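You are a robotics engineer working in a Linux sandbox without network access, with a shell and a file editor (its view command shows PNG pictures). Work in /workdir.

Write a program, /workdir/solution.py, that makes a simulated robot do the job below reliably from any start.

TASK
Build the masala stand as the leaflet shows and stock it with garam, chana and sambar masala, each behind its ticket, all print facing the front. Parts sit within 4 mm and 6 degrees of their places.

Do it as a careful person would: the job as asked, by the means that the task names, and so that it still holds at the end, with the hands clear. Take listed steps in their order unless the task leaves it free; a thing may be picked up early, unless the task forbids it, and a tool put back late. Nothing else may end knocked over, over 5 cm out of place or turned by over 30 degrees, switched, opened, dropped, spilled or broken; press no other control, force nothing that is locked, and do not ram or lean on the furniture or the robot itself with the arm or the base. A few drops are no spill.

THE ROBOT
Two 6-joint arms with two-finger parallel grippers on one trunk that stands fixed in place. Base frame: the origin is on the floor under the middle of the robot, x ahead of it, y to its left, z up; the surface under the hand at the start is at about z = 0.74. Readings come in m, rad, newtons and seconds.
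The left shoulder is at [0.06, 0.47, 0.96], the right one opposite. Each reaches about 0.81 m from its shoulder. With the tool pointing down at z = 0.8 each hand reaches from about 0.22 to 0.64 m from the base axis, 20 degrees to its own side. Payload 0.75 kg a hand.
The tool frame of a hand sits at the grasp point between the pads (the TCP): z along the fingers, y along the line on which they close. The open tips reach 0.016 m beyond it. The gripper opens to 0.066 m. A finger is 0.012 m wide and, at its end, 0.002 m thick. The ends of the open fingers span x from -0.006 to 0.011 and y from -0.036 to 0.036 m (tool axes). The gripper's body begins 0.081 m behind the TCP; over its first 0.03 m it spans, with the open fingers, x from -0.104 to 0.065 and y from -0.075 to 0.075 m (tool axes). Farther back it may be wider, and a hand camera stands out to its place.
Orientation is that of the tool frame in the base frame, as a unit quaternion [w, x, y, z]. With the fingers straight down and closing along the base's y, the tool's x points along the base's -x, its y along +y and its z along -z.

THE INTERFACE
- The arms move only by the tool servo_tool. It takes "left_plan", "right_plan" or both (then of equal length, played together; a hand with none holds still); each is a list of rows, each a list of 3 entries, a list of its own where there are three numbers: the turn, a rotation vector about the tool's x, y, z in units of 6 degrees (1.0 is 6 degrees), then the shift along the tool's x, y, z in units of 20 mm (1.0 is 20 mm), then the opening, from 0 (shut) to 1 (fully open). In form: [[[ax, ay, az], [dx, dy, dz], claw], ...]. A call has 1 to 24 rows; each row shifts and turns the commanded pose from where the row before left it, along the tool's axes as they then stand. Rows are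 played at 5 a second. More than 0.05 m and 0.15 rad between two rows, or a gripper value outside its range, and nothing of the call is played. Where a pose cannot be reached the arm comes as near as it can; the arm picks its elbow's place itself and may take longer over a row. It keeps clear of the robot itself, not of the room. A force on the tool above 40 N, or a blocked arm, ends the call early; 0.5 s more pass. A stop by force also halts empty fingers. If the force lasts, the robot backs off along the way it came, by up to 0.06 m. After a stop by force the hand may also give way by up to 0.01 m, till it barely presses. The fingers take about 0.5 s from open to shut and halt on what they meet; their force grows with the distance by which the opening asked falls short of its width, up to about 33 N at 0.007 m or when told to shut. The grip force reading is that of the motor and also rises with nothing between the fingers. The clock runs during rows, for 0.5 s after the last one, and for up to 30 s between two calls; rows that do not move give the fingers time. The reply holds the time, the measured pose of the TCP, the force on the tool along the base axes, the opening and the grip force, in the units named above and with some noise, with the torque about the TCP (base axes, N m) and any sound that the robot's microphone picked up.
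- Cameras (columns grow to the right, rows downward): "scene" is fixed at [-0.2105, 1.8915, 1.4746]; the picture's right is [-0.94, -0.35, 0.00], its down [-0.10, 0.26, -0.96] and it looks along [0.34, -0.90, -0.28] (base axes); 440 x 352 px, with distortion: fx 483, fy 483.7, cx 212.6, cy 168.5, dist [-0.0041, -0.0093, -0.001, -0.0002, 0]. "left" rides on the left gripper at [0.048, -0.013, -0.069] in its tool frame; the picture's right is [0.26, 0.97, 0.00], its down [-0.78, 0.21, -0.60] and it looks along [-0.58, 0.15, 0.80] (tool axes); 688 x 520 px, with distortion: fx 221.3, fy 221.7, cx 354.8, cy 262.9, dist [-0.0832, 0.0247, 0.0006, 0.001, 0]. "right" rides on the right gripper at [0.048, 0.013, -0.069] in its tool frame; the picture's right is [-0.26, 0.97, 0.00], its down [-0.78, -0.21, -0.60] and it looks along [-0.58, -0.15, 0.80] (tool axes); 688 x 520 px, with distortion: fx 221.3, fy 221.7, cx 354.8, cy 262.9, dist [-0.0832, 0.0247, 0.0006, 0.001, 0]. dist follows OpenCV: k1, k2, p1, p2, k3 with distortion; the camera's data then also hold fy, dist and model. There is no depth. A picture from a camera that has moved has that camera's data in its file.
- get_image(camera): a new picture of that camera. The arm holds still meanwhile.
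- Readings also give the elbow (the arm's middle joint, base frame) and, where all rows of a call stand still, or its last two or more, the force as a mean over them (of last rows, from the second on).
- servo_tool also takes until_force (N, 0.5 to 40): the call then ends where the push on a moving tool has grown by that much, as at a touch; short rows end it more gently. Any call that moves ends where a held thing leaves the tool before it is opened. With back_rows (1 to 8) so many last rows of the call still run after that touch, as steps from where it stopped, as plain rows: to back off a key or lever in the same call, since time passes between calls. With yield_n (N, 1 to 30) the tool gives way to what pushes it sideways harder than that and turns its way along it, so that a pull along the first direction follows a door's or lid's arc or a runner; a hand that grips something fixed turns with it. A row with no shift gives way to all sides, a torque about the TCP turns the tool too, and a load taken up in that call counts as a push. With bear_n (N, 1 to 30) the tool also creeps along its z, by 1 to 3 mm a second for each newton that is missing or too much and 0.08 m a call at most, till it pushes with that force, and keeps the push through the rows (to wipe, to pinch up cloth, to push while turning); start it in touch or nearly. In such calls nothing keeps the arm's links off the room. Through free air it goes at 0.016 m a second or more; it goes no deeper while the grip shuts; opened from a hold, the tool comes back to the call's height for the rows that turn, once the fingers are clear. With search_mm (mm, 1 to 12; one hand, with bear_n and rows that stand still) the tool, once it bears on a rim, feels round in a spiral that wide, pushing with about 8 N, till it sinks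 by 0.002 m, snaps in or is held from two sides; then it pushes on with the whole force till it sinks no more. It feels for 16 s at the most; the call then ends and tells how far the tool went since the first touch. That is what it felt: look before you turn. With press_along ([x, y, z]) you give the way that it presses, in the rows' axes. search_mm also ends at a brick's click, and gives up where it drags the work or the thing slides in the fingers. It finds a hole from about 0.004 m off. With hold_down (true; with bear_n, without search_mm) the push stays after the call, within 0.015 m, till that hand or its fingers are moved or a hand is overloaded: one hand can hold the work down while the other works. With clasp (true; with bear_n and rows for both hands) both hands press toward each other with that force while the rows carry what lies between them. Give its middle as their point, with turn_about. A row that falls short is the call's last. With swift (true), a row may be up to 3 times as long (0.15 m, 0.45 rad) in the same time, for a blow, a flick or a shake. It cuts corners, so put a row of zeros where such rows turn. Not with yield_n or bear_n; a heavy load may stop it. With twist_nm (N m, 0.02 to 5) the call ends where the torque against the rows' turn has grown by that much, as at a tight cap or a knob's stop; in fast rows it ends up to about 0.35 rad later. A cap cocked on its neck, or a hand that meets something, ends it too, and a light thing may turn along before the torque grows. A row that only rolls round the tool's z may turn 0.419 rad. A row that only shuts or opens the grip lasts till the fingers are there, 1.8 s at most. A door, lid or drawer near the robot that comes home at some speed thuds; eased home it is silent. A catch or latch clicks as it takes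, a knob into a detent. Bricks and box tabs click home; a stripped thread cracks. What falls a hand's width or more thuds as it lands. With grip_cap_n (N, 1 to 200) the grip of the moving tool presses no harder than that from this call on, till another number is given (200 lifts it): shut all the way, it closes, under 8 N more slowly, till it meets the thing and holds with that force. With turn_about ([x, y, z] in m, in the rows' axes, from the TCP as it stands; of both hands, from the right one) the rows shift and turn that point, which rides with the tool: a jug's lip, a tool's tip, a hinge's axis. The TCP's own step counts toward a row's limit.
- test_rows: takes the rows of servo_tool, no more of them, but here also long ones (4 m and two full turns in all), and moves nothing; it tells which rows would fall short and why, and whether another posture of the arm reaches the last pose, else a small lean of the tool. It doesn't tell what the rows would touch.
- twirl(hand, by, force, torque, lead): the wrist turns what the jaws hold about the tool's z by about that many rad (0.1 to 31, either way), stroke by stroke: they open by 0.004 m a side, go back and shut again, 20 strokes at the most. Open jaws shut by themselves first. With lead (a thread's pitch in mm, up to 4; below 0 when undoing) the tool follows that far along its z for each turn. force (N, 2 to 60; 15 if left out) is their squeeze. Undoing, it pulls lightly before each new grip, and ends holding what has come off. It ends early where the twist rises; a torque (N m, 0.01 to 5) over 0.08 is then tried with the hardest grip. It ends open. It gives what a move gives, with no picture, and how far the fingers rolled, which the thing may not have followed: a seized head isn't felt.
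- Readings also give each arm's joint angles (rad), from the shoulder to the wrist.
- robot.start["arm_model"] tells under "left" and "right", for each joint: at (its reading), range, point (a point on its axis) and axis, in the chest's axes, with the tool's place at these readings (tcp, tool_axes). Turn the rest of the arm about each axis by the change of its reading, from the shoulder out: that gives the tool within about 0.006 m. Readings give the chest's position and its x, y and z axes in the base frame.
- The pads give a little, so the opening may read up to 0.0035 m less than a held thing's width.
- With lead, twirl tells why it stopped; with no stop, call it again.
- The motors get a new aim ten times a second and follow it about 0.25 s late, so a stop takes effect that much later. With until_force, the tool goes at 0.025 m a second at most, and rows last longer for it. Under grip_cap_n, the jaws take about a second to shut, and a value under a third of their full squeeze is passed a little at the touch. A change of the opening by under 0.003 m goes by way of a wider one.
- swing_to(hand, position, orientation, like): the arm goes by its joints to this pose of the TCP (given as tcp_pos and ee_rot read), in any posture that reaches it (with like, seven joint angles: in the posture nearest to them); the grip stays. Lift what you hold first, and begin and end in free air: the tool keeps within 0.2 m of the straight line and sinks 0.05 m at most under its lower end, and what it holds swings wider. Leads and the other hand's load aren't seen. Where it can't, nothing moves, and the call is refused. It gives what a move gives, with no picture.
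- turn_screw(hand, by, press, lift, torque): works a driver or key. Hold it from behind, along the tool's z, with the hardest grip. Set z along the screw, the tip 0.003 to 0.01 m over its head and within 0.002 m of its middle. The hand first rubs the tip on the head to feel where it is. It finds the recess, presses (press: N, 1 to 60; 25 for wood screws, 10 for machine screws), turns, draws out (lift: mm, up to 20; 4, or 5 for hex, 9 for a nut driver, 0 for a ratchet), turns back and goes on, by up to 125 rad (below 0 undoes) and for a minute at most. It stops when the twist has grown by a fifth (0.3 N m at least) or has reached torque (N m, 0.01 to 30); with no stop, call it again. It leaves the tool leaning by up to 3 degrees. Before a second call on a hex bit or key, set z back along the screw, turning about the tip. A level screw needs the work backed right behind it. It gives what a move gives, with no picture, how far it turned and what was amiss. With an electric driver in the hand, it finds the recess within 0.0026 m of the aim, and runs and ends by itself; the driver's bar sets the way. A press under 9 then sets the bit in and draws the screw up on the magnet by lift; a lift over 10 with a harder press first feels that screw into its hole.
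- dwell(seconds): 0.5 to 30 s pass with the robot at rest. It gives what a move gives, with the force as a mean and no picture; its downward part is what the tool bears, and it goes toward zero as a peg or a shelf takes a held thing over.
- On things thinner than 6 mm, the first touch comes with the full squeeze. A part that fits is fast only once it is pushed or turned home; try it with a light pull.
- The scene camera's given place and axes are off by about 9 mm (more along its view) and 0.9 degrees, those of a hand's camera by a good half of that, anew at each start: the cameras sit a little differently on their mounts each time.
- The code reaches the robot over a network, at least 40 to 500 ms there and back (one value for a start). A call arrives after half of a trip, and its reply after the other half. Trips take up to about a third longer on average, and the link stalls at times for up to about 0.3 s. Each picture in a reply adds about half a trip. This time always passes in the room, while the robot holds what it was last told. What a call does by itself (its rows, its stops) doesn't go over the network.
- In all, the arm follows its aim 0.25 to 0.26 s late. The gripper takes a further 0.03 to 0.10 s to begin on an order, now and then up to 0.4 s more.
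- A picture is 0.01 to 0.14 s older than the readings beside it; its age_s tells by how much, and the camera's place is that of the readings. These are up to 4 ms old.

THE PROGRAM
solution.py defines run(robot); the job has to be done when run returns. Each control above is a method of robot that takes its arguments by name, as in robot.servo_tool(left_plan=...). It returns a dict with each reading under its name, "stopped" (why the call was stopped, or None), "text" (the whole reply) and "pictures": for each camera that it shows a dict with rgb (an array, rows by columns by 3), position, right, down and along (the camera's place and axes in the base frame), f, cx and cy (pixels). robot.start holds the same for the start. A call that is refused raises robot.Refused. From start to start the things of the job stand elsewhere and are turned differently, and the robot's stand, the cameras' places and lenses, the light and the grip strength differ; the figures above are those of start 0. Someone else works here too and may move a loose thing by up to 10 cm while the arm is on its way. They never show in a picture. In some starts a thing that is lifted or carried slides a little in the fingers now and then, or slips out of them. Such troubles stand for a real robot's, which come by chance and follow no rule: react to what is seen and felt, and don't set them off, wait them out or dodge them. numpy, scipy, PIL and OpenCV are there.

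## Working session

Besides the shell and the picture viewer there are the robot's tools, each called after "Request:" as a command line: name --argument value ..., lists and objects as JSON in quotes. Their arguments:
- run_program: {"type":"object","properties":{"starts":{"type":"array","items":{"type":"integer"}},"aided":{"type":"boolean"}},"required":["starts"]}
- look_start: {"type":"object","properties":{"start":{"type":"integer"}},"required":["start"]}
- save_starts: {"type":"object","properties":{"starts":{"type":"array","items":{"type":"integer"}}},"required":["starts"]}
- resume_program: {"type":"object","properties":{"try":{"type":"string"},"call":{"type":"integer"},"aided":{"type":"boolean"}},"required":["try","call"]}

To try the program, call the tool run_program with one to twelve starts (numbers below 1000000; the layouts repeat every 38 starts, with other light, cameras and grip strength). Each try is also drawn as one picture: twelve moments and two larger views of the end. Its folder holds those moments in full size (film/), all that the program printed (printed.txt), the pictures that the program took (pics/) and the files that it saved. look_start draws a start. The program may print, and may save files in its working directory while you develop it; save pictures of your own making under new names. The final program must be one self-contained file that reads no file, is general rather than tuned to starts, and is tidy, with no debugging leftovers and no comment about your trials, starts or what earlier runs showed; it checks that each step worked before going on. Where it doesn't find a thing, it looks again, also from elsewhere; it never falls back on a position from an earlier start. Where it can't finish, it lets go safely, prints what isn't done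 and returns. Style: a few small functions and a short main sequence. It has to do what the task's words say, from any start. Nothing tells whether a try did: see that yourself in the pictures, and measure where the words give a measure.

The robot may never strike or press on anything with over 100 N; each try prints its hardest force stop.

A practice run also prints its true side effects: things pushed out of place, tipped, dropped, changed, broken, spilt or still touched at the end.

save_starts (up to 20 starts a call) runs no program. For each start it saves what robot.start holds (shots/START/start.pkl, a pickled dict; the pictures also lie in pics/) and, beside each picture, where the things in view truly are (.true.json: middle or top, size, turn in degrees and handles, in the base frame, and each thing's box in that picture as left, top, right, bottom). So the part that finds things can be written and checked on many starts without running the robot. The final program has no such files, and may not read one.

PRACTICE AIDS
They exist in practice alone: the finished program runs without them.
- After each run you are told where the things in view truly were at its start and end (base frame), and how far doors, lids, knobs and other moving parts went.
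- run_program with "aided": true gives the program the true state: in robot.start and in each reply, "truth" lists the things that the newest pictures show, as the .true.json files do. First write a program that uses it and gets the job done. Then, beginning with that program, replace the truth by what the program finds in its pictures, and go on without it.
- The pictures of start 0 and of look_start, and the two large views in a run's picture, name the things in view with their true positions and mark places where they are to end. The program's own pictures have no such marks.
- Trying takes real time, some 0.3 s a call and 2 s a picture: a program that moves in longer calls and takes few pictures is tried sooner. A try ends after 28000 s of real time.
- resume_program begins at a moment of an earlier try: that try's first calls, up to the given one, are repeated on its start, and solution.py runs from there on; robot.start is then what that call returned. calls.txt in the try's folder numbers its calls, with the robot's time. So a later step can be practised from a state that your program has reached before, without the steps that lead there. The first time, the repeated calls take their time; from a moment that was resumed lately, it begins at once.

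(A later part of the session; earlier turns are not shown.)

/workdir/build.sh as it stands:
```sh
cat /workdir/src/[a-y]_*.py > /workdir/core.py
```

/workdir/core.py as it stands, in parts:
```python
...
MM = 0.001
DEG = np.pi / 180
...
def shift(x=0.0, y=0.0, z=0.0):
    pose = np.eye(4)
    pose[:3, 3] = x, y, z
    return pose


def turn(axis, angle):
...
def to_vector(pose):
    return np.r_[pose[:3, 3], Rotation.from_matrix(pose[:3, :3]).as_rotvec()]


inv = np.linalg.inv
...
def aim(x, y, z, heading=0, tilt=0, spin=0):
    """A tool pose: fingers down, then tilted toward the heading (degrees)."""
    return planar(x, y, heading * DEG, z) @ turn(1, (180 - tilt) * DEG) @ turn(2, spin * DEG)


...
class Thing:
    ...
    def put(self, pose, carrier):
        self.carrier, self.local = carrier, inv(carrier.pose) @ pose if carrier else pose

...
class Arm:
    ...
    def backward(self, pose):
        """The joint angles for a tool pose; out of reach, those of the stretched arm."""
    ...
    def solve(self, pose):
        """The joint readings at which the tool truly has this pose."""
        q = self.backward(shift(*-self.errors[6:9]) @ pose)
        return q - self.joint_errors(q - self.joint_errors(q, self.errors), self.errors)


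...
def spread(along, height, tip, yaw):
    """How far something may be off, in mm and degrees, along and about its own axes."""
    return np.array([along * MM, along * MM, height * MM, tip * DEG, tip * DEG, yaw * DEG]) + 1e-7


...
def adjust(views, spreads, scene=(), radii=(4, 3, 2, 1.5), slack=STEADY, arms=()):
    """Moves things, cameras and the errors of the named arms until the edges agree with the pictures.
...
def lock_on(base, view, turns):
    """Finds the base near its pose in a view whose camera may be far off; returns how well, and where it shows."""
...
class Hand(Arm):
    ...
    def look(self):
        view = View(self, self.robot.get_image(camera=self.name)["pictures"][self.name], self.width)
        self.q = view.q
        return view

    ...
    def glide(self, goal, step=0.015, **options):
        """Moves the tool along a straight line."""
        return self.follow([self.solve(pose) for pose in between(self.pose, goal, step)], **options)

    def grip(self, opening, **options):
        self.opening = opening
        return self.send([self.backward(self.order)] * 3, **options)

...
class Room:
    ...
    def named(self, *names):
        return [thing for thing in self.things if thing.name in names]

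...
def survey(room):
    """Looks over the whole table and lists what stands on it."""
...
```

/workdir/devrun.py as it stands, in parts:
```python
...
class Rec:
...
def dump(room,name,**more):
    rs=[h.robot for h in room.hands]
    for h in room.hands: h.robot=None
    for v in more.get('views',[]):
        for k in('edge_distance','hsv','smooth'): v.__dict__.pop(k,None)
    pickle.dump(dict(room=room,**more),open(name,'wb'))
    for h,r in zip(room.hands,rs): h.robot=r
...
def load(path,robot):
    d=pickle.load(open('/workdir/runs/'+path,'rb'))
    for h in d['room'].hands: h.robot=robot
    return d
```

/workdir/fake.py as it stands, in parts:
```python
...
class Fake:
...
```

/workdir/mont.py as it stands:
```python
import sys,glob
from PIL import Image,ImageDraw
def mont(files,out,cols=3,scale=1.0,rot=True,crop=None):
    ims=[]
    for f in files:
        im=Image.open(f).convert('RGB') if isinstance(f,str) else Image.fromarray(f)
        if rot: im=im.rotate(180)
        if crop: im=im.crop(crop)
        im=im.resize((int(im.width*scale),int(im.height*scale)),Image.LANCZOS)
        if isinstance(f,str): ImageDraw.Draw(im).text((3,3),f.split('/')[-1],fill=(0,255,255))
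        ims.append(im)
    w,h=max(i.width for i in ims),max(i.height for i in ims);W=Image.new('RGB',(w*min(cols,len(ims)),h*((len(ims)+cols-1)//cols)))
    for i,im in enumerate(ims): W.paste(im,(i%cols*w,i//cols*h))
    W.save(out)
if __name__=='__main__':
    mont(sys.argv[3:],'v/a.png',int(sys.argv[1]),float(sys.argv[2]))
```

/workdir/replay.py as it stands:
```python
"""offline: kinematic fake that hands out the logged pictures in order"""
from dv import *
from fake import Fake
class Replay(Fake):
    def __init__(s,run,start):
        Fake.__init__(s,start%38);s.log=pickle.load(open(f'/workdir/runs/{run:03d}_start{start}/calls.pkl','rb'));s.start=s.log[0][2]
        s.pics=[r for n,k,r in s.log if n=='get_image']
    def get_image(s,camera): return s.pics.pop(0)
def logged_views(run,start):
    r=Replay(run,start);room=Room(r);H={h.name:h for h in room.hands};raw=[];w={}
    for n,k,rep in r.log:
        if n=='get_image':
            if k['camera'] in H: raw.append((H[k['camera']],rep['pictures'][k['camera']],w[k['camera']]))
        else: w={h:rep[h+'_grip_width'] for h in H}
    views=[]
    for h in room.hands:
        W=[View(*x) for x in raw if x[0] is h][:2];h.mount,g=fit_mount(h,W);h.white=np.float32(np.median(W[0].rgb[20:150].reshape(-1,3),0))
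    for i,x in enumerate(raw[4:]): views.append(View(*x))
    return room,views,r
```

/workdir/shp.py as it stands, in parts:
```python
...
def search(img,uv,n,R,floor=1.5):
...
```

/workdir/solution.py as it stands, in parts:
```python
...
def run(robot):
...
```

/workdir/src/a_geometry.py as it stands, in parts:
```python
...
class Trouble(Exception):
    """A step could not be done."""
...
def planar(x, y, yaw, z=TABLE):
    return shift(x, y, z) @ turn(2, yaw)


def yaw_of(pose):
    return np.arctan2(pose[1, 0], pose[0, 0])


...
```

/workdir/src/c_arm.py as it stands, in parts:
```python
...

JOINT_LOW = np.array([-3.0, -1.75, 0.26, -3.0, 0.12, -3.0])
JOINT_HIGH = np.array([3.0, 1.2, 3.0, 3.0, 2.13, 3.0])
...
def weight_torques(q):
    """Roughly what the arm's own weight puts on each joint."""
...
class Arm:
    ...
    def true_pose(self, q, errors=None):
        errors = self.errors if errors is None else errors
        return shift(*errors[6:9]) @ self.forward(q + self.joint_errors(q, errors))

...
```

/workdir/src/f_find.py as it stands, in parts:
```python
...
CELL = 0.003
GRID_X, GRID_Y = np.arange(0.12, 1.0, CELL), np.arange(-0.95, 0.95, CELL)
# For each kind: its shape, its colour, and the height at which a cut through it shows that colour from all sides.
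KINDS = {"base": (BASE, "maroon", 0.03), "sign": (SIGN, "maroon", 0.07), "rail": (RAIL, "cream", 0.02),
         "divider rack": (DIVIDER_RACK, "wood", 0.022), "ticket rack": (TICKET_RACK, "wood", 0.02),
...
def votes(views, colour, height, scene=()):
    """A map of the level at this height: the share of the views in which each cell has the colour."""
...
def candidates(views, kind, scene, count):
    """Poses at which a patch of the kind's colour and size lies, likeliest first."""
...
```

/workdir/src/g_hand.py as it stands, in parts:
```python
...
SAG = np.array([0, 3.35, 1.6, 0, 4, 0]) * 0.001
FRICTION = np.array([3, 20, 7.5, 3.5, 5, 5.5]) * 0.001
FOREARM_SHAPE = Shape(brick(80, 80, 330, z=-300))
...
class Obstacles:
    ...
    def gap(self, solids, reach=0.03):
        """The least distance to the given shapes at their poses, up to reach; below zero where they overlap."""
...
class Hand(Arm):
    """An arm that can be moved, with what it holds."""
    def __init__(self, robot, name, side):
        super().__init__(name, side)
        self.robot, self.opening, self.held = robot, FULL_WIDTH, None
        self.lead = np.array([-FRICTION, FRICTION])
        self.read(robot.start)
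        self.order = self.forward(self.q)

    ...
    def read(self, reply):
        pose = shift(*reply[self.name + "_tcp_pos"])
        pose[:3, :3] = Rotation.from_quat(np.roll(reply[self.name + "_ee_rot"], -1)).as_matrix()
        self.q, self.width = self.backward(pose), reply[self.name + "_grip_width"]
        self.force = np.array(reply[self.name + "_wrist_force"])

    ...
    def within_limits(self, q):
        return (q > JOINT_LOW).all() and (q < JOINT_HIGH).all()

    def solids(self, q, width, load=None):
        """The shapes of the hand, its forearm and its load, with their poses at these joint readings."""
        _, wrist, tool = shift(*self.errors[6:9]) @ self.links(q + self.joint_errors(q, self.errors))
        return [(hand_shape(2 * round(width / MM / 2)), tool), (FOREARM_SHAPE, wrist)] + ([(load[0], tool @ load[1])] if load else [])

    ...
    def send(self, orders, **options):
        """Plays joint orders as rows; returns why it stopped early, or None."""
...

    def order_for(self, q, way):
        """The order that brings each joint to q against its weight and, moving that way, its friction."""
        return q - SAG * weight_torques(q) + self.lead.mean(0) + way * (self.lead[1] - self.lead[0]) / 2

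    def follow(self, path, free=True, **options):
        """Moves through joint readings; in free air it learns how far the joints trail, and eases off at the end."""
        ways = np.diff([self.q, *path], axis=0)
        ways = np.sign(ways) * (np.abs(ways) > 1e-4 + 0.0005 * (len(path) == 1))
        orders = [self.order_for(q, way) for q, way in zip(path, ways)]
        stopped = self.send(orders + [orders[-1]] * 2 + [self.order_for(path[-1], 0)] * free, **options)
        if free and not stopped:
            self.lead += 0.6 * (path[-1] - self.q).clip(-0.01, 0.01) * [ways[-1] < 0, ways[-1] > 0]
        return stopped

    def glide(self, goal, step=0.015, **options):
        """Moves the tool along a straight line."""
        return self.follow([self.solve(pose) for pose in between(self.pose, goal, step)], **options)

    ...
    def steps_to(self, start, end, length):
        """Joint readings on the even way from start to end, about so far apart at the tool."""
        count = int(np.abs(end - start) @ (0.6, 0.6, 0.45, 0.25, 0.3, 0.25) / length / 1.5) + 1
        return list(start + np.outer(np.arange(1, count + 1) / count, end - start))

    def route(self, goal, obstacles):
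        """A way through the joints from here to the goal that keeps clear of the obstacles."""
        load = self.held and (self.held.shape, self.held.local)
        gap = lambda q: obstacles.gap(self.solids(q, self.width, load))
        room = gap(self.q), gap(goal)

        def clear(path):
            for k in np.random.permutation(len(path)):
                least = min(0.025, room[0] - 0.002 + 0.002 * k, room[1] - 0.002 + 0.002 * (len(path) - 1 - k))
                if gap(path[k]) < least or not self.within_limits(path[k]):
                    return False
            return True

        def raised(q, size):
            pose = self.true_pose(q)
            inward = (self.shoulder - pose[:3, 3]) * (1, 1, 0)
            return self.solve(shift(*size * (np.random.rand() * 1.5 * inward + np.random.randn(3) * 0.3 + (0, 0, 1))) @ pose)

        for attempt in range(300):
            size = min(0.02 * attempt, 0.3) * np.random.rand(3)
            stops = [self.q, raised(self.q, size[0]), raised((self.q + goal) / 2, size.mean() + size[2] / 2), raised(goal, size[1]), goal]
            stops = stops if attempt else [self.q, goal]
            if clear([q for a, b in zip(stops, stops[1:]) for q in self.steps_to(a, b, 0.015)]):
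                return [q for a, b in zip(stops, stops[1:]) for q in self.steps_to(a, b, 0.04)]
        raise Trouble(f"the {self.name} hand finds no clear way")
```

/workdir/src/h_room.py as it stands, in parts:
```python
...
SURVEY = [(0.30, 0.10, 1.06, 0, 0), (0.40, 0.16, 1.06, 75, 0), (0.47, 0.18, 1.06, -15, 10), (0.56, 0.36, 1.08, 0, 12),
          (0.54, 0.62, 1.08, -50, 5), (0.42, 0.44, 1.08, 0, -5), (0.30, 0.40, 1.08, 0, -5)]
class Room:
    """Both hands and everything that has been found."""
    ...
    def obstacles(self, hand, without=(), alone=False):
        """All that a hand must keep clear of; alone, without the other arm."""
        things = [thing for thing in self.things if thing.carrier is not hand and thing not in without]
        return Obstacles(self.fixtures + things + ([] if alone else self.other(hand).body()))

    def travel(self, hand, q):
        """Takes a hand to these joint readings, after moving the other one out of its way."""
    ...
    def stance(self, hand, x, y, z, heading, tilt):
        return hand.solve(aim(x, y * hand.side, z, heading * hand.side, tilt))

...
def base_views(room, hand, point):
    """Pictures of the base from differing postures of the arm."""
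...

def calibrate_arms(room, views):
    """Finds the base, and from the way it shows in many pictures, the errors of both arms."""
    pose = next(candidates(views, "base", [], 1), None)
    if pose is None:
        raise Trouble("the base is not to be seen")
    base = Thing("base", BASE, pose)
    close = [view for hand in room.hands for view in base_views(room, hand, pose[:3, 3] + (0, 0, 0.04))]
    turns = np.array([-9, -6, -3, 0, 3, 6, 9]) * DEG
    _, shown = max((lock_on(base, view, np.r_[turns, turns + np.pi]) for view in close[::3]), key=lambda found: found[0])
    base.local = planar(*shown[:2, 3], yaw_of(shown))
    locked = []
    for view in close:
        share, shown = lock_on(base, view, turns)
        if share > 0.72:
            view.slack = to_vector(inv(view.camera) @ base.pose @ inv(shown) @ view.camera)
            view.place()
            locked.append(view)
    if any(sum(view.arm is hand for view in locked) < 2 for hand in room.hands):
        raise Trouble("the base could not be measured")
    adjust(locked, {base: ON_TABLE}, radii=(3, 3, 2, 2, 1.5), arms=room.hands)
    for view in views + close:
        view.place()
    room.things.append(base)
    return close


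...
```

```bash
cd /workdir && python3 - <<'E'
import re
p='src/g_hand.py';s=open(p).read()
s=s.replace("FRICTION = np.array([3, 20, 7.5, 3.5, 5, 5.5]) * 0.001","FRICTION = np.array([1.5, 19, 6, 1.5, 2, 2.5]) * 0.001")
s=s.replace("        self.lead = np.array([-FRICTION, FRICTION])\n","        self.lead, self.way = np.zeros(6), np.zeros(6)\n")
a=s.index("    def order_for");b=s.index("    def glide")
s=s[:a]+'''    def follow(self, path, free=True, **options):
        """Moves through joint readings, leading them against weight and friction; in free air it learns by how much."""
        orders, last = [], self.q
        for q in path:
            self.way = np.where(np.abs(q - last) > 0.0007, np.sign(q - last), self.way)
            orders.append(q - SAG * weight_torques(q) + self.lead + self.way * FRICTION)
            last = q
        stopped = self.send(orders + [orders[-1]] * (1 + (len(path) > 2)), **options)
        if free and not stopped:
            self.lead += 0.7 * (path[-1] - self.q).clip(-0.015, 0.015)
        return stopped

'''+s[b:]
open(p,'w').write(s)
p='src/h_room.py';s=open(p).read()
s=s.replace('''def calibrate_arms(room, views):
    """Finds the base, and from the way it shows in many pictures, the errors of both arms."""
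    pose = next(candidates(views, "base", [], 1), None)
    if pose is None:
        raise Trouble("the base is not to be seen")
''','''def rough_base(views):
    """The middle of the broad maroon patch, and the way its sides run."""
    patch = cv2.GaussianBlur(votes(views, "maroon", 0.05), (0, 0), 2) > 0.6
    patch = cv2.morphologyEx(np.uint8(patch), cv2.MORPH_OPEN, cv2.getStructuringElement(cv2.MORPH_ELLIPSE, (25, 25)))
    if not patch.any():
        raise Trouble("the base is not to be seen")
    outline = max(cv2.findContours(patch, cv2.RETR_LIST, cv2.CHAIN_APPROX_SIMPLE)[0], key=cv2.contourArea)
    (column, row), _, angle = cv2.minAreaRect(outline)
    return planar(GRID_X[0] + row * CELL, GRID_Y[0] + column * CELL, -angle * DEG)


def calibrate_arms(room, views):
    """Finds the base, and from the way it shows in many pictures, the errors of both arms."""
    pose = rough_base(views)
''')
s=s.replace('''    _, shown = max((lock_on(base, view, np.r_[turns, turns + np.pi]) for view in close[::3]), key=lambda found: found[0])
''','''    for view, quarter in itertools.product(close, range(4)):
        share, shown = lock_on(base, view, turns + quarter * np.pi / 2)
        if share > 0.72:
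            break
''')
open(p,'w').write(s)
E
sed -i 's/KINDS = {"base": (BASE, "maroon", 0.03), "sign"/KINDS = {"sign"/' src/f_find.py; sh build.sh; cat > t12.py <<'E'
from replay import *
for s in (0,2,11,20):
    room,views,r=logged_views(10,s)
    tb=r.start['truth'][0];p=rough_base(views[:14]);print(tb['centre'],tb['yaw'],p[:2,3]*1e3,yaw_of(p)/DEG)
r=Fake(0);room=Room(r)
for h in room.hands: room.travel(h,room.stance(h,*SURVEY[-1]))
Hand.look=lambda s:print(s.name,s.pose[:3,3].round(2).tolist(),s.q.round(2).tolist(),r.rows)
o=Room.travel
def tr(s,h,q):
    try: o(s,h,q)
    except Trouble: print('fail',q.round(2).tolist(),h.true_pose(q)[:3,3]*1e3,s.obstacles(h).gap(h.solids(q,h.width)))
Room.travel=tr
for h in room.hands: base_views(room,h,np.array([.597,.004,.78]))
E
python3 t12.py
```

```text
[0.579, -0.065, 0.78] -92.0 [577.9 -58. ] -87.35746002197266
[0.561, 0.142, 0.78] -91.0 [563.6 134.4] -2.436648368835449
[0.565, -0.009, 0.78] 85.0 [541.3   6.3] -1.7098139524459839
[0.722, -0.238, 0.78] -179.0 [ 724.6 -243.2] -86.8201675415039
left [0.54, 0.07, 1.01] [-0.69, 0.89, 0.34, -0.01, 1.58, 0.02] 73
left [0.44, 0.01, 1.03] [-1.06, 0.69, 0.78, 0.57, 1.42, 0.1] 88
left [0.58, 0.16, 1.0] [-0.38, 0.93, 0.35, -0.5, 1.65, -0.23] 110
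left [0.46, 0.16, 1.02] [-0.6, 0.15, 1.65, -0.25, 0.75, -0.23] 137
left [0.51, 0.09, 1.02] [-0.74, 0.48, 1.11, 0.11, 1.05, 1.55] 158
right [0.51, -0.09, 1.03] [0.7, 0.56, 0.93, 0.01, 1.24, -0.03] 218
right [0.44, -0.01, 1.01] [1.06, 0.75, 0.71, -0.57, 1.44, -0.11] 231
right [0.57, -0.19, 1.03] [0.31, 0.64, 0.82, 0.59, 1.45, 0.04] 248
right [0.46, -0.15, 1.02] [0.61, 0.17, 1.62, 0.25, 0.76, 0.24] 270
right [0.51, -0.08, 1.02] [0.75, 0.51, 1.07, -0.11, 1.06, -1.55] 292
```

```bash
cd /workdir && python3 - <<'E'
from replay import *
room,views,r=logged_views(10,0)
print(views[-1].arm.name,views[-1].q.round(3).tolist())
p='src/g_hand.py';s=open(p).read()
s=s.replace("if gap(path[k]) < least or not self.within_limits(path[k]):","if gap(path[k]) < least:")
s=s.replace("            if clear([q for a, b in zip(stops, stops[1:]) for q in self.steps_to(a, b, 0.015)]):","            if all(map(self.within_limits, stops[1:-1])) and clear([q for a, b in zip(stops, stops[1:]) for q in self.steps_to(a, b, 0.015)]):")
open(p,'w').write(s)
E
sed -i 's/JOINT_LOW = np.array(\[-3.0, -1.75, 0.26,/JOINT_LOW = np.array([-3.0, -1.75, 0.38,/' src/c_arm.py; sh build.sh
```

```text
right [0.714, 0.913, 0.197, -0.005, 1.707, -0.011]
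```

Request:
look_start --start 11

```text
time_s: 0.0
left_tcp_pos: [0.3366, 0.1108, 1.041]
left_ee_rot: [-0.004, 0.0, 1.0, 0.004]
left_wrist_force: [-0.4, 0.5, 0.5]
left_moment: [-0.02, -0.01, 0.01]
left_grip_width: 0.066
left_grasp_force: 0.1
left_joint angles: [0.915, 0.34, 0.0, 1.171, 0.0, 1.642, 0.913]
left_elbow: [0.1533, 0.3441, 1.2233]
right_tcp_pos: [0.2598, -0.1281, 1.0931]
right_ee_rot: [-0.003, -0.001, 1.0, -0.004]
right_wrist_force: [-0.1, 0.3, -0.3]
right_moment: [0.0, -0.03, 0.02]
right_grip_width: 0.0662
right_grasp_force: 0.0
right_joint angles: [1.04, 0.141, 0.0, 1.281, 0.002, 1.73, 1.038]
right_elbow: [0.1133, -0.383, 1.2499]
chest position: [0.0, -0.0, 0.9602]
chest axes: [[1.0, 0.0, 0.0], [0.0, 1.0, 0.0], [0.0, 0.0, 1.0]]
pictures: runs/012_start11/pics/000_scene.png, runs/012_start11/pics/000_right.png, runs/012_start11/pics/000_left.png
```

View /workdir/runs/012_start11/pics/000_scene.png

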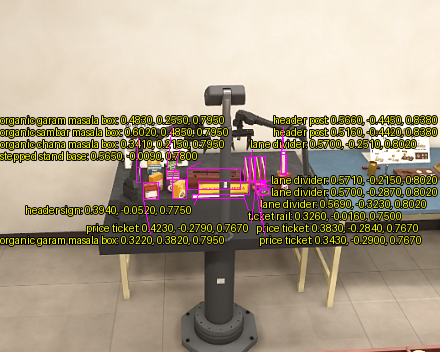

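View /workdir/runs/011_start11/film.png

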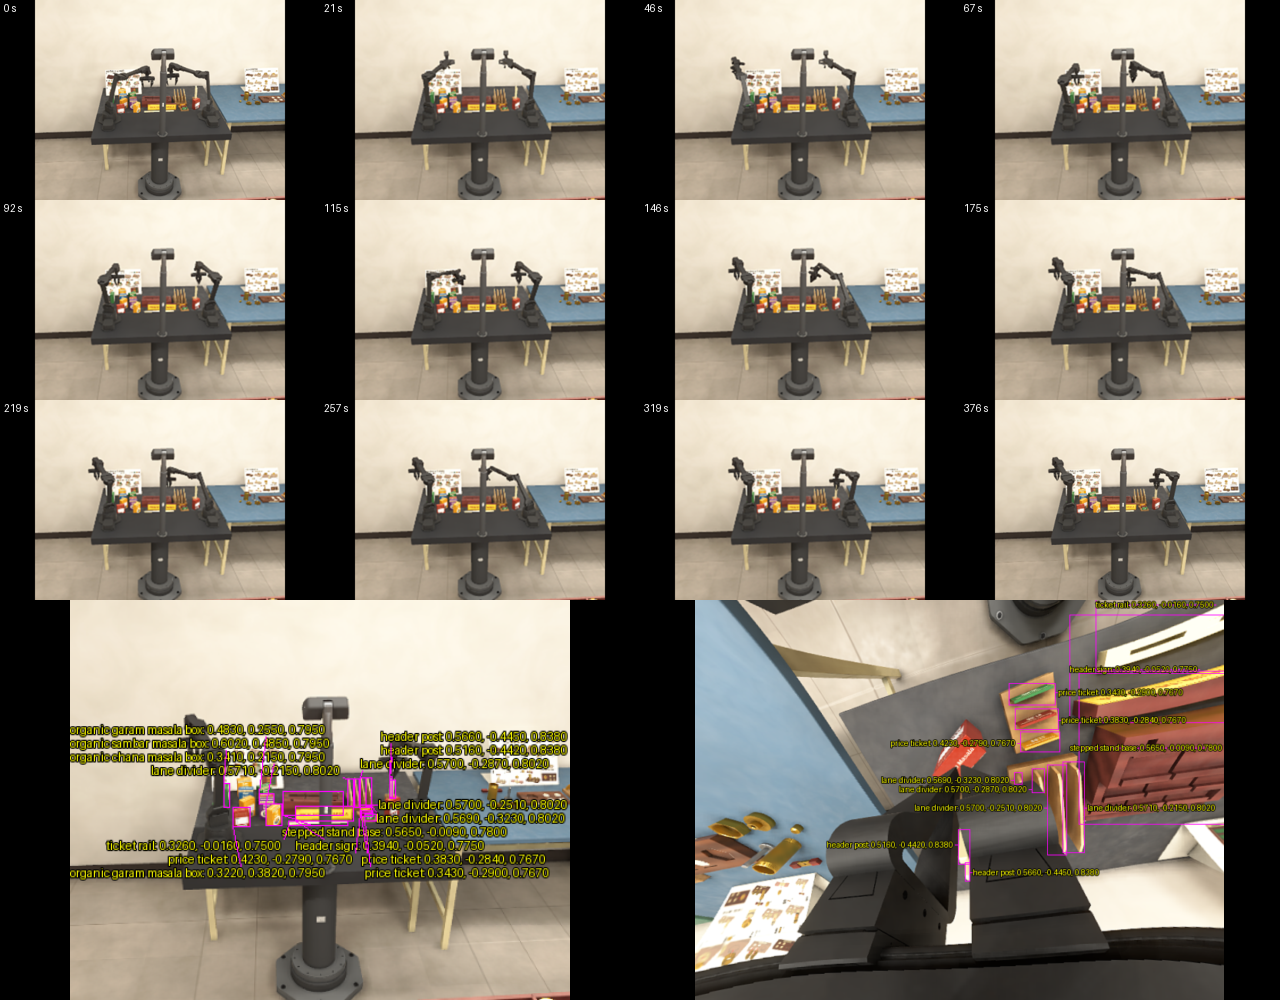

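```bash
cd /workdir && cat > solution.py <<'E'
import sys,time; sys.path.insert(0,'/workdir')
from core import *
from devrun import *
def run(robot):
    robot=Rec(robot);d=load('010_start11/survey.pkl',robot);room=d['room'];L,R=room.hands
    for h in room.hands: h.lead,h.way=np.zeros(6),np.zeros(6)
    h=R;base=room.named('base')[0]
    def err(g): return np.r_[h.pose[:3,3]-g[:3,3],to_vector(h.pose@inv(g))[3:]]*1e3
    for pose in (aim(.40,-.12,.98,0,0),aim(.50,-.05,.98,90,35),aim(.48,.0,.98,90,45),aim(.35,-.4,1.0,0,0)):
        room.travel(h,h.solve(shift(z=.03)@pose));print('long',err(shift(z=.03)@pose))
        for z in (15,10,7,4,2,-8):
            g=shift(z=z*MM)@pose;h.glide(g);print(z,err(g))
    def see():
        v=h.look();s=adjust([v],{base:spread(30,0,0,10)},room.things,(8,6,4,3,2,1.5));print('base',base.pose[:2,3]*1e3,yaw_of(base.pose)/DEG,s[base])
    G=shift(-.092,.103,.090)@turn(1,np.pi)
    G=min((G,G@turn(2,np.pi)),key=lambda G:abs(h.solve(base.pose@G)[5]))
    h.grip(.056);room.travel(h,h.solve(shift(z=.05)@base.pose@G));see()
    for z in (20,10,4,0): h.glide(shift(z=z*MM)@base.pose@G)
    print(err(base.pose@G));h.grip(0);print('width',h.width,err(base.pose@G));see()
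    base.put(base.pose,h);start=h.pose
    for name,move in [('x',shift(x=x*MM)@start) for x in (5,10,15,20,30,40,50)]+[('yaw',shift(x=.05)@start@turn(2,a*DEG)) for a in (4,8,4,0)]+[('back',shift(x=x*MM)@start) for x in (35,20,5)]+[('y',shift(y=x*MM)@start) for x in (10,20,30)]+[('z',shift(y=.03,z=x*MM)@start) for x in (5,10,20,0)]:
        h.glide(move,free=False);print(name,err(move),h.force,round(h.width*1e3,1))
        if name in('yaw','y') or name=='back': see()
    base.put(base.pose,None);h.grip(.056);h.glide(shift(z=.05)@h.pose);see()
E
```

```text
(no output)
```

Request:
resume_program --try "010_start11" --call 67 --aided true

```text
start 11: the program ran to its end; ended at 259 s after 74 calls; force stops 0; side effects: none; picture: runs/013_start11/film.png
truly, at the start (base frame, m): stepped stand base middle [0.565, -0.009, 0.78], turned 85.0 degrees; lane divider middle [0.571, -0.215, 0.802], turned -91.0 degrees; lane divider middle [0.57, -0.251, 0.802], turned -91.0 degrees; lane divider middle [0.57, -0.287, 0.802], turned -91.0 degrees; lane divider middle [0.569, -0.323, 0.802], turned -91.0 degrees; header post middle [0.516, -0.442, 0.838], turned -93.0 degrees; header post middle [0.566, -0.445, 0.838], turned -93.0 degrees; header sign middle [0.394, -0.052, 0.775], turned -92.0 degrees; ticket rail middle [0.326, -0.016, 0.75], turned -90.0 degrees; price ticket middle [0.383, -0.284, 0.767], turned -82.0 degrees; price ticket middle [0.423, -0.279, 0.767], turned -82.0 degrees; price ticket middle [0.343, -0.29, 0.767], turned -82.0 degrees; organic chana masala box middle [0.341, 0.215, 0.795], turned -32.0 degrees; organic garam masala box middle [0.322, 0.382, 0.795], turned 102.0 degrees; organic sambar masala box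 middle [0.602, 0.485, 0.795], turned 177.0 degrees; organic garam masala box middle [0.483, 0.255, 0.795], turned -89.0 degrees
truly, at the end (base frame, m): stepped stand base middle [0.576, -0.001, 0.78], turned 81.0 degrees; lane divider middle [0.571, -0.215, 0.802], turned -91.0 degrees; lane divider middle [0.57, -0.251, 0.802], turned -91.0 degrees; lane divider middle [0.57, -0.287, 0.802], turned -91.0 degrees; lane divider middle [0.569, -0.323, 0.802], turned -91.0 degrees; header post middle [0.516, -0.442, 0.838], turned -93.0 degrees; header sign middle [0.394, -0.052, 0.775], turned -92.0 degrees; ticket rail middle [0.326, -0.016, 0.75], turned -90.0 degrees; price ticket middle [0.383, -0.284, 0.767], turned -82.0 degrees; price ticket middle [0.423, -0.279, 0.767], turned -82.0 degrees; price ticket middle [0.343, -0.29, 0.767], turned -82.0 degrees; organic chana masala box middle [0.341, 0.215, 0.795], turned -32.0 degrees; organic garam masala box middle [0.322, 0.382, 0.795], turned 102.0 degrees; organic sambar masala box middle [0.602, 0.485, 0.795], turned 177.0 degrees; organic garam masala box middle [0.483, 0.255, 0.795], turned -89.0 degrees; organic chana masala box middle [0.444, 0.355, 0.795], turned 133.0 degrees
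8  2.6]
4 [ 1.  -0.3  0.7 -0.9 -5.1 -0.6]
2 [ 0.7 -0.1 -2.1 -2.5  0.4 -2.4]
-8 [-0.2 -0.2  1.5 -2.   2.3  2.6]
long [ 1.8  1.7 -3.3 15.   5.7  0.5]
15 [-0.1  0.1 -1.3  7.4  3.6  2.8]
10 [ 0.9  0.2 -2.5 -2.7 13.2  3.6]
7 [-0.9 -0.9  1.7  1.6 -2.6  1.8]
4 [ 0.6 -1.1 -2.1 -4.3  3.3  0.8]
2 [ 0.3 -0.4  1.7  1.9 -8.7  0.9]
-8 [-1.1  0.2 -1.4  2.2  7.4 -1. ]
base [564.6  -9.5] 84.907315736329 0.889261744966443
[-0.1 -0.2  0.1  1.2  2.   4.3]
width 0.0378 [ 0.2 -0.3 -0.3  1.2 -0.8  2.9]
base [564.5  -9.3] 84.86961183808533 0.9195171026156942
x [ -5.2  -0.9  -0.3 -10.4  10.   -4. ] [-15.2 -10.4   4.4] 37.8
x [ -9.   -0.3  -0.8 -20.4  17.2  -3.5] [-20.8 -15.8   6.8] 37.8
x [-10.1   1.7  -0.9 -15.   17.4   4.4] [-21.7 -14.9   5.5] 37.8
x [-12.9   2.4  -1.5 -13.6  24.6   6.7] [-21.  -15.9   7.8] 37.8
x [-13.4   5.   -1.8 -10.   26.6  20.4] [-22.  -13.6   5.9] 37.8
x [-14.6   7.2  -1.7  -9.   28.5  28.1] [-21.3 -10.2   5.4] 37.8
x [-16.    9.2  -1.5  -9.6  26.   35.7] [-21.1 -10.7   5.1] 37.8
yaw [-14.5   9.5  -1.7  -5.6  28.   72.7] [-22.4 -11.9   9.8] 38.3
base [592.6   4. ] 88.17188176698049 0.345679012345679
yaw [-6.1  2.8  0.4 -8.4 15.5 62.7] [-14.3  -8.7 -11. ] 40.1
base [610.   -9.4] 84.55600399372676 0.18070175438596492
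yaw [-5.   3.3 -0.5 -3.6 12.8 13.1] [-5.4  0.1 -4.5] 39.7
base [608.2  -4.1] 86.66493149068037 0.20761245674740483
yaw [-5.4  4.4 -0.4 -3.1 10.3  5.7] [-6.9 -0.3 -5.7] 38.6
base [600.8   1.7] 89.79211407711848 0.44919786096256686
back [  2.6   2.3  -0.3   9.6 -13.7  18.4] [14.3 12.9 -3.9] 38.3
base [597.7  -1. ] 88.68797354573157 0.49471830985915494
back [  5.2   0.1  -0.4  11.8 -18.8   2.9] [14.   9.7 -3.8] 37.6
base [589.5  -7.5] 85.90405111102345 0.44874274661508706
back [  8.1  -2.   -0.2  12.7 -19.9 -24.6] [17.2 11.5 -2.7] 37.6
base [581.3 -13.5] 83.63241378330773 0.5009671179883946
y [ 11.5 -11.9  -0.6  -7.  -11.7 -32.8] [ -2.6 -11.1   1. ] 37.6
base [579.  -15.3] 83.36282399909791 0.5482625482625483
y [ 11.6 -19.7  -0.9 -35.1   5.1 -38.3] [ -9.2 -21.3   4.6] 37.9
base [578.  -16.4] 83.29956320272599 0.4661508704061896
y [ 12.5 -18.4  -1.6 -33.8   2.2 -50. ] [-11.  -21.7   3.4] 37.7
base [579.9  -8.6] 82.52662866854082 0.4107485604606526
z [ 12.2 -17.9  -6.3 -32.3   3.5 -50. ] [ 1.  -8.8 -7.6] 37.7
z [  6.2  -9.2  -7.7 -17.7  10.6 -58.7] [ -0.8  -4.9 -11.2] 38.3
z [  6.5  -8.3 -14.2 -19.2   9.  -58.1] [  5.1   2.1 -13.5] 38.2
z [  5.5  -9.1  -0.7 -19.    9.3 -54.1] [-1.8 -5.8 -0.7] 38.1
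base [574.6  -4.5] 80.1194513966 0.7541284403669725
```

```bash
cd /workdir && head -24 runs/013_start11/printed.txt
```

```text
long [  1.3   0.5   9.3  16.3 -10.    1. ]
15 [ 1.  -0.5  6.   4.3 -2.3 -4.3]
10 [ 0.5  0.1  2.   4.4 -2.3 -2.6]
7 [ 0.3  0.2 -0.7 -1.6 -0.3  2.1]
4 [-0.8 -0.5 -3.3 -1.7  5.8  1.1]
2 [ 0.3  0.9  1.   0.4 -2.3  0.8]
-8 [-1.2 -1.5 -4.   0.5  4.2  3.6]
long [-0.5 -0.8  2.6  1.4  1.1 -2.4]
15 [-0.1 -0.6 -0.7 -2.4  2.5  2.8]
10 [ 0.9 -0.5  1.7 -2.2  1.4 -3. ]
7 [ 0.9 -0.2 -1.7 -3.1 -1.7 -5.7]
4 [ 0.  -0.1  0.9 -2.2 -1.5 -0.9]
2 [ -3.1  -0.8 -12.1  -5.5  11.9   2.8]
-8 [-2.  -0.5 -1.8 -2.3  6.9 -0.1]
long [-3.   0.6 -1.4 -8.1  3.5  4.3]
15 [ 0.5  1.2  8.1  8.2 -8.1 -1.3]
10 [-0.8 -0.7 -0.9  3.4  0.3 -3.2]
7 [ 0.  -0.3  1.2 -0.6  0.8  2.6]
4 [ 1.  -0.3  0.7 -0.9 -5.1 -0.6]
2 [ 0.7 -0.1 -2.1 -2.5  0.4 -2.4]
-8 [-0.2 -0.2  1.5 -2.   2.3  2.6]
long [ 1.8  1.7 -3.3 15.   5.7  0.5]
15 [-0.1  0.1 -1.3  7.4  3.6  2.8]
10 [ 0.9  0.2 -2.5 -2.7 13.2  3.6]
```

```bash
cd /workdir
cat > solution.py <<'E'
import sys,time; sys.path.insert(0,'/workdir')
from core import *
from devrun import *
def run(robot):
    robot=Rec(robot);d=load('010_start11/survey.pkl',robot);room=d['room'];L,R=room.hands
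    for h in room.hands: h.lead,h.way=np.zeros(6),np.zeros(6)
    h=R;data=[];send=h.send
    def logged(orders,**k):
        q=h.q.copy();r=send(orders,**k);data.append((tag,q,np.array(orders),h.q.copy()));return r
    h.send=logged
    def err(g): return np.r_[h.pose[:3,3]-g[:3,3],to_vector(h.pose@inv(g))[3:]]*1e3
    P=(aim(.40,-.12,.98,0,0),aim(.50,-.05,.98,90,35),aim(.48,.0,.98,90,45),aim(.35,-.4,1.0,0,0),aim(.6,-.3,1.0,0,30),aim(.35,-.0,1.0,0,0))
    E={}
    for variant in 'ABCABC':
      for pose in P:
        tag=variant+'l';room.travel(h,h.solve(shift(z=.05)@pose));tag=variant
        g=shift(z=.025)@pose;h.glide(g);e=[err(g)];order=h.backward(h.order);last=g
        for z in (18,12,6,0):
            g=shift(z=z*MM)@pose
            if variant=='A': h.glide(g)
            if variant=='B':
                order=order+h.solve(g)-h.solve(last)+0.5*(h.solve(last)-h.q);h.send([order]*2)
            if variant=='C':
                m=err(last)*1e-3;c=h.order.copy();c[:3,3]+=g[:3,3]-last[:3,3]-m[:3]*(.6,.6,.3);c[:3,:3]=Rotation.from_rotvec(-.5*m[3:]).as_matrix()@c[:3,:3];h.send([h.backward(c)]*2)
            e.append(err(g));last=g
        E.setdefault(variant,[]).append(e)
    for v,e in E.items():
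        e=np.array(e);print(v);print(np.c_[np.sqrt((e**2).mean(0)),np.abs(e).max(0)])
    tag='tiny';p=[]
    for k in range(14):
        c=shift(z=1e-5*(-1)**k)@h.order;send([h.backward(c)]*(1 if k<8 else 6));p.append(err(g))
    print(np.array(p)-p[0])
    pickle.dump(data,open('data.pkl','wb'))
E
```

```text
(no output)
```

Request:
resume_program --try "010_start11" --call 67 --aided true

```text
start 11: the program ran to its end; ended at 580 s after 243 calls; force stops 0; side effects: none; picture: runs/014_start11/film.png
truly, at the start (base frame, m): stepped stand base middle [0.565, -0.009, 0.78], turned 85.0 degrees; lane divider middle [0.571, -0.215, 0.802], turned -91.0 degrees; lane divider middle [0.57, -0.251, 0.802], turned -91.0 degrees; lane divider middle [0.57, -0.287, 0.802], turned -91.0 degrees; lane divider middle [0.569, -0.323, 0.802], turned -91.0 degrees; header post middle [0.516, -0.442, 0.838], turned -93.0 degrees; header post middle [0.566, -0.445, 0.838], turned -93.0 degrees; header sign middle [0.394, -0.052, 0.775], turned -92.0 degrees; ticket rail middle [0.326, -0.016, 0.75], turned -90.0 degrees; price ticket middle [0.383, -0.284, 0.767], turned -82.0 degrees; price ticket middle [0.423, -0.279, 0.767], turned -82.0 degrees; price ticket middle [0.343, -0.29, 0.767], turned -82.0 degrees; organic chana masala box middle [0.341, 0.215, 0.795], turned -32.0 degrees; organic garam masala box middle [0.322, 0.382, 0.795], turned 102.0 degrees; organic sambar masala box middle [0.602, 0.485, 0.795], turned 177.0 degrees; organic garam masala box middle [0.483, 0.255, 0.795], turned -89.0 degrees
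truly, at the end (base frame, m): stepped stand base middle [0.565, -0.009, 0.78], turned 85.0 degrees; lane divider middle [0.571, -0.215, 0.802], turned -91.0 degrees; lane divider middle [0.57, -0.251, 0.802], turned -91.0 degrees; lane divider middle [0.57, -0.287, 0.802], turned -91.0 degrees; lane divider middle [0.569, -0.323, 0.802], turned -91.0 degrees; header post middle [0.516, -0.442, 0.838], turned -93.0 degrees; header post middle [0.566, -0.445, 0.838], turned -93.0 degrees; header sign middle [0.394, -0.052, 0.775], turned -92.0 degrees; ticket rail middle [0.326, -0.016, 0.75], turned -90.0 degrees; price ticket middle [0.383, -0.284, 0.767], turned -82.0 degrees; price ticket middle [0.423, -0.279, 0.767], turned -82.0 degrees; price ticket middle [0.343, -0.29, 0.767], turned -82.0 degrees; organic chana masala box middle [0.341, 0.215, 0.795], turned -32.0 degrees; organic garam masala box middle [0.322, 0.382, 0.795], turned 102.0 degrees; organic sambar masala box middle [0.602, 0.485, 0.795], turned 177.0 degrees; organic garam masala box middle [0.483, 0.255, 0.795], turned -89.0 degrees
A
[[ 1.6  2.9  1.9  7.4  6.6  5.1  3.2  6.6  3.6 12.1 12.5  9.3]
 [ 1.   1.6  6.4 14.4  6.5  3.7  2.1  3.8 21.5 47.2 18.8  7.9]
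 [ 1.3  1.4  2.7  3.6  4.5  2.2  3.2  4.1  7.4 10.3  9.5  3.1]
 [ 0.8  0.7  3.3  7.9  4.9  1.8  1.3  1.2 10.  21.5 10.1  3.4]
 [ 0.9  0.9  3.   6.9  5.   2.4  1.6  2.1  6.6 21.7  9.9  5.5]]
B
[[ 1.9  2.9  5.5  8.6  8.   5.2  3.5  7.2 16.2 22.6 18.6 10.3]
 [ 1.3  1.6  4.7  6.8  4.2  3.1  2.5  3.7 15.  21.   8.5  5.4]
 [ 0.8  0.8  1.6  2.3  3.9  3.4  1.5  1.5  2.8  5.   6.   7. ]
 [ 0.8  1.   3.8  4.5  3.8  3.   1.5  1.7 10.5 11.3  6.4  5.8]
 [ 0.9  1.5  6.1  9.1  6.9  2.9  2.   3.7 18.8 27.8 20.   4.6]]
C
[[ 1.5  2.9  4.4 10.1  7.4  5.3  3.2  6.  12.5 32.2 14.3 10.6]
 [ 0.8  1.5  5.3  8.9  7.1  4.2  1.9  3.1 16.  27.1 14.4  6.8]
 [ 0.5  0.8  5.1  7.7  5.7  3.6  0.8  1.6 12.2 21.4 12.9  7.1]
 [ 0.5  0.4  6.3  8.4  7.   3.2  1.2  1.  18.4 25.9 16.3  6. ]
 [ 0.6  0.7  5.   5.3  5.5  3.9  1.2  1.2 12.7 14.1 12.8  6.3]]
[[ 0.   0.   0.   0.   0.   0. ]
 [-0.1  0.   0.1  0.  -0.  -0. ]
 [-0.2 -0.1  0.3  0.  -0.   0. ]
 [-0.2 -0.1  0.5  0.  -0.  -0.1]
 [-0.3  0.1  0.9  0.   0.  -0.2]
 [-0.4  0.1  1.1  2.  -2.   0.1]
 [-0.4  0.1  1.3  2.  -2.  -0. ]
 [-0.7  0.1  1.4  2.1 -2.1  0. ]
 [-0.7  0.1  1.8  2.1 -2.  -0.1]
 [-0.6 -0.   2.2  4.1 -4.1  0.1]
 [-0.7  0.   2.7  4.1 -4.   0. ]
 [-0.7 -0.2  3.3  4.1 -4.  -0.1]
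 [-0.8 -0.2  3.8  4.1 -4.  -0.2]
 [-0.7 -0.3  4.3  4.1 -6.  -0.2]]
```

```bash
cd /workdir && python3 - <<'E'
from dv import *
D=pickle.load(open('runs/014_start11/data.pkl','rb'))
n=0
for tag,q0,o,q1 in D:
    if tag in('Cl','Bl'): n+=1;print(tag,'d2 %.0f d3 %.0f tau %.1f'%((o[-1]-q1)[1]*1e3,(o[-1]-q1)[2]*1e3,weight_torques(q1)[1]),end=' | ') if n<=24 else 0;prev=o[-1];k=0
    if tag in('C','B') and n<=24:
        print('o%+3.0f q%+3.0f d%3.0f (d3 %3.0f)'%((o[-1]-prev)[1]*1e3,(q1-q0)[1]*1e3,(o[-1]-q1)[1]*1e3,(o[-1]-q1)[2]*1e3),end=' | ');prev=o[-1];k+=1
        if k==5: print()
E
```

```text
Bl d2 -33 d3 8 tau 7.4 | o+40 q +2 d  5 (d3  -7) | o +2 q +1 d  5 (d3   6) | o +1 q +1 d  5 (d3   4) | o +2 q +0 d  6 (d3   6) | o +2 q -1 d  9 (d3   1) | 
Bl d2 2 d3 1 tau 8.6 | o-48 q +5 d-51 (d3  26) | o -8 q -7 d-52 (d3  28) | o -4 q-17 d-40 (d3   7) | o +5 q -1 d-34 (d3  12) | o +6 q +1 d-29 (d3   7) | 
Bl d2 -40 d3 12 tau 8.6 | o+43 q +3 d -0 (d3  12) | o +4 q +0 d  4 (d3  14) | o +5 q -0 d  9 (d3  10) | o +7 q +5 d 11 (d3   4) | o +6 q +6 d 10 (d3   3) | 
Bl d2 -21 d3 9 tau 3.6 | o+46 q+18 d  7 (d3  12) | o -2 q -1 d  6 (d3  11) | o +0 q +1 d  5 (d3  13) | o +2 q +2 d  5 (d3  13) | o +3 q +3 d  5 (d3  15) | 
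Bl d2 2 d3 -3 tau 7.4 | o +5 q +5 d  2 (d3   8) | o +2 q +0 d  4 (d3   9) | o +3 q +1 d  6 (d3   3) | o +4 q +5 d  6 (d3   8) | o +3 q +0 d  9 (d3  -2) | 
Bl d2 36 d3 -70 tau 8.7 | o+46 q+32 d 50 (d3 -151) | o+24 q -6 d 81 (d3 -237) | o-38 q-14 d 57 (d3 -173) | o-29 q -3 d 30 (d3 -80) | o-33 q +6 d -9 (d3 -49) | 
Cl d2 -23 d3 -19 tau 7.5 | o-10 q-12 d-22 (d3 -21) | o -1 q +1 d-23 (d3  -6) | o -1 q -2 d-23 (d3  -8) | o +1 q -1 d-21 (d3  -4) | o +2 q +0 d-20 (d3   0) | 
Cl d2 13 d3 -22 tau 8.6 | o-50 q -2 d-35 (d3  -8) | o -7 q -8 d-34 (d3  -4) | o -3 q -3 d-34 (d3  -5) | o -1 q -2 d-33 (d3   0) | o +1 q +2 d-34 (d3  -2) | 
Cl d2 -25 d3 -30 tau 8.6 | o+44 q +3 d 16 (d3 -32) | o +5 q +1 d 20 (d3 -24) | o +5 q+11 d 14 (d3 -15) | o +1 q +3 d 11 (d3  -1) | o +0 q -0 d 12 (d3  -7) | 
Cl d2 -24 d3 -8 tau 3.7 | o -3 q -8 d-19 (d3 -14) | o +1 q -1 d-18 (d3  -7) | o +3 q -0 d-15 (d3  -5) | o +5 q +0 d-10 (d3  -9) | o +7 q +1 d -3 (d3  -1) | 
Cl d2 7 d3 -25 tau 7.4 | o +1 q +3 d  4 (d3  -1) | o -0 q +1 d  3 (d3  -4) | o +1 q +0 d  4 (d3   1) | o +2 q +2 d  4 (d3   2) | o +3 q +2 d  4 (d3  -1) | 
Cl d2 96 d3 -177 tau 8.6 | o+46 q+95 d 48 (d3 -141) | o-72 q-33 d  8 (d3 -84) | o-31 q-17 d -6 (d3 -56) | o-24 q-12 d-18 (d3 -32) | o-22 q-19 d-21 (d3 -25) | 
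Bl d2 -27 d3 -9 tau 7.6 | o-16 q-19 d-24 (d3 -10) | o -7 q -7 d-25 (d3 -11) | o -3 q -2 d-27 (d3  -4) | o -2 q -1 d-27 (d3   3) | o -0 q -1 d-27 (d3  -4) | 
Bl d2 6 d3 -10 tau 8.7 | o-56 q -8 d-42 (d3   3) | o -7 q -8 d-41 (d3   2) | o -3 q -7 d-37 (d3  -4) | o +1 q +1 d-37 (d3   1) | o +2 q +0 d-35 (d3   3) | 
Bl d2 -37 d3 -9 tau 8.7 | o+39 q -0 d  2 (d3  12) | o +3 q +0 d  5 (d3   7) | o +4 q +2 d  7 (d3   6) | o +4 q +5 d  6 (d3   7) | o +4 q +3 d  7 (d3   9) | 
Bl d2 -26 d3 -2 tau 3.7 | o+41 q+14 d  1 (d3  -1) | o -3 q +2 d -4 (d3   2) | o -3 q +1 d -7 (d3   7) | o -1 q +0 d -8 (d3   3) | o +1 q -1 d -6 (d3   3) | 
Bl d2 5 d3 -13 tau 7.4 | o+10 q+15 d  0 (d3   6) | o +1 q +1 d -0 (d3   5) | o +1 q -1 d  2 (d3  -3) | o +3 q +4 d  1 (d3   1) | o +3 q +2 d  2 (d3   4) | 
Bl d2 84 d3 -222 tau 8.7 | o+46 q+25 d105 (d3 -202) | o+47 q+11 d142 (d3 -271) | o-18 q+21 d102 (d3 -187) | o-28 q+14 d 60 (d3 -125) | o-39 q +5 d 15 (d3 -98) | 
Cl d2 -22 d3 -11 tau 7.5 | o -9 q -5 d-25 (d3  -6) | o -3 q -0 d-28 (d3  -2) | o -2 q -2 d-28 (d3  -1) | o -0 q -4 d-24 (d3  -8) | o +3 q +1 d-23 (d3   0) | 
Cl d2 12 d3 -22 tau 8.6 | o-48 q +2 d-39 (d3   1) | o -8 q-10 d-36 (d3  -6) | o -2 q -5 d-33 (d3  -9) | o +0 q +1 d-34 (d3  -2) | o +0 q -1 d-32 (d3  -6) | 
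Cl d2 -24 d3 -34 tau 8.6 | o+46 q+19 d  4 (d3  16) | o -2 q +3 d -1 (d3   9) | o -2 q +0 d -3 (d3   5) | o +0 q -0 d -3 (d3   4) | o +2 q +2 d -3 (d3  12) | 
Cl d2 -22 d3 -11 tau 3.7 | o +2 q -1 d-18 (d3  -6) | o +3 q -2 d-14 (d3  -6) | o +6 q +0 d -8 (d3  -6) | o +8 q +0 d -1 (d3  -5) | o+10 q +1 d  8 (d3  -5) | 
Cl d2 5 d3 -19 tau 7.5 | o +0 q +2 d  4 (d3  -2) | o -0 q +1 d  3 (d3  -2) | o +1 q -0 d  3 (d3  -5) | o +3 q +1 d  6 (d3  -0) | o +4 q +3 d  7 (d3   4) | 
Cl d2 72 d3 -135 tau 8.6 | o+46 q+32 d 87 (d3 -164) | o +4 q+14 d 77 (d3 -132) | o-41 q +1 d 35 (d3 -103) | o-53 q -9 d -8 (d3 -52) | o-44 q-39 d-14 (d3 -39) | 
```

```bash
cd /workdir && python3 - <<'E'
from dv import *
D=pickle.load(open('runs/014_start11/data.pkl','rb'))
for j in range(6):
    for sg in (1,-1):
        X=[];Y=[]
        for tag,q0,o,q1 in D:
            if q1[2]<.5 or tag=='tiny': continue
            u=o[np.r_[True,np.abs(np.diff(o,axis=0)).sum(1)>0]]
            mv=(q1-q0)[j] if len(u)<3 else (u[-1]-u[-2])[j]
            if mv*sg>(.004 if j in(1,2) else .002): X.append(weight_torques(q1)[j]);Y.append((o[-1]-q1)[j]*1e3)
        X,Y=np.array(X),np.array(Y);A=np.c_[X*0+1,X];c=np.linalg.lstsq(A,Y,rcond=None)[0]
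        print(j+1,sg,len(X),'tau %.1f..%.1f'%(X.min(),X.max()),c,'rms %.1f'%np.std(Y-A@c),'median %.1f'%np.median(Y))
E
```

```text
1 1 40 tau 0.0..0.0 [24.3  0. ] rms 11.1 median 22.8
1 -1 38 tau 0.0..0.0 [17.4  0. ] rms 8.6 median 18.1
2 1 36 tau 3.7..8.7 [ 9.9 -1. ] rms 10.1 median 3.3
2 -1 36 tau 3.6..8.9 [-15.1  -2. ] rms 9.4 median -25.3
3 1 160 tau 3.6..4.0 [-89.2  23.6] rms 11.1 median 1.8
3 -1 19 tau 3.7..4.0 [176.4 -46.1] rms 14.1 median -8.1
4 1 67 tau 0.0..0.0 [-10.   0.] rms 7.8 median -10.8
4 -1 49 tau 0.0..0.0 [-21.9   0. ] rms 8.6 median -22.3
5 1 7 tau 0.0..0.0 [ -45.1 2003.6] rms 13.1 median 18.5
5 -1 176 tau 0.0..0.3 [  3.3 -22.4] rms 11.8 median -1.7
6 1 55 tau 0.0..0.0 [21.4  0. ] rms 11.1 median 19.1
6 -1 78 tau 0.0..0.0 [11.9  0. ] rms 11.6 median 14.3
```

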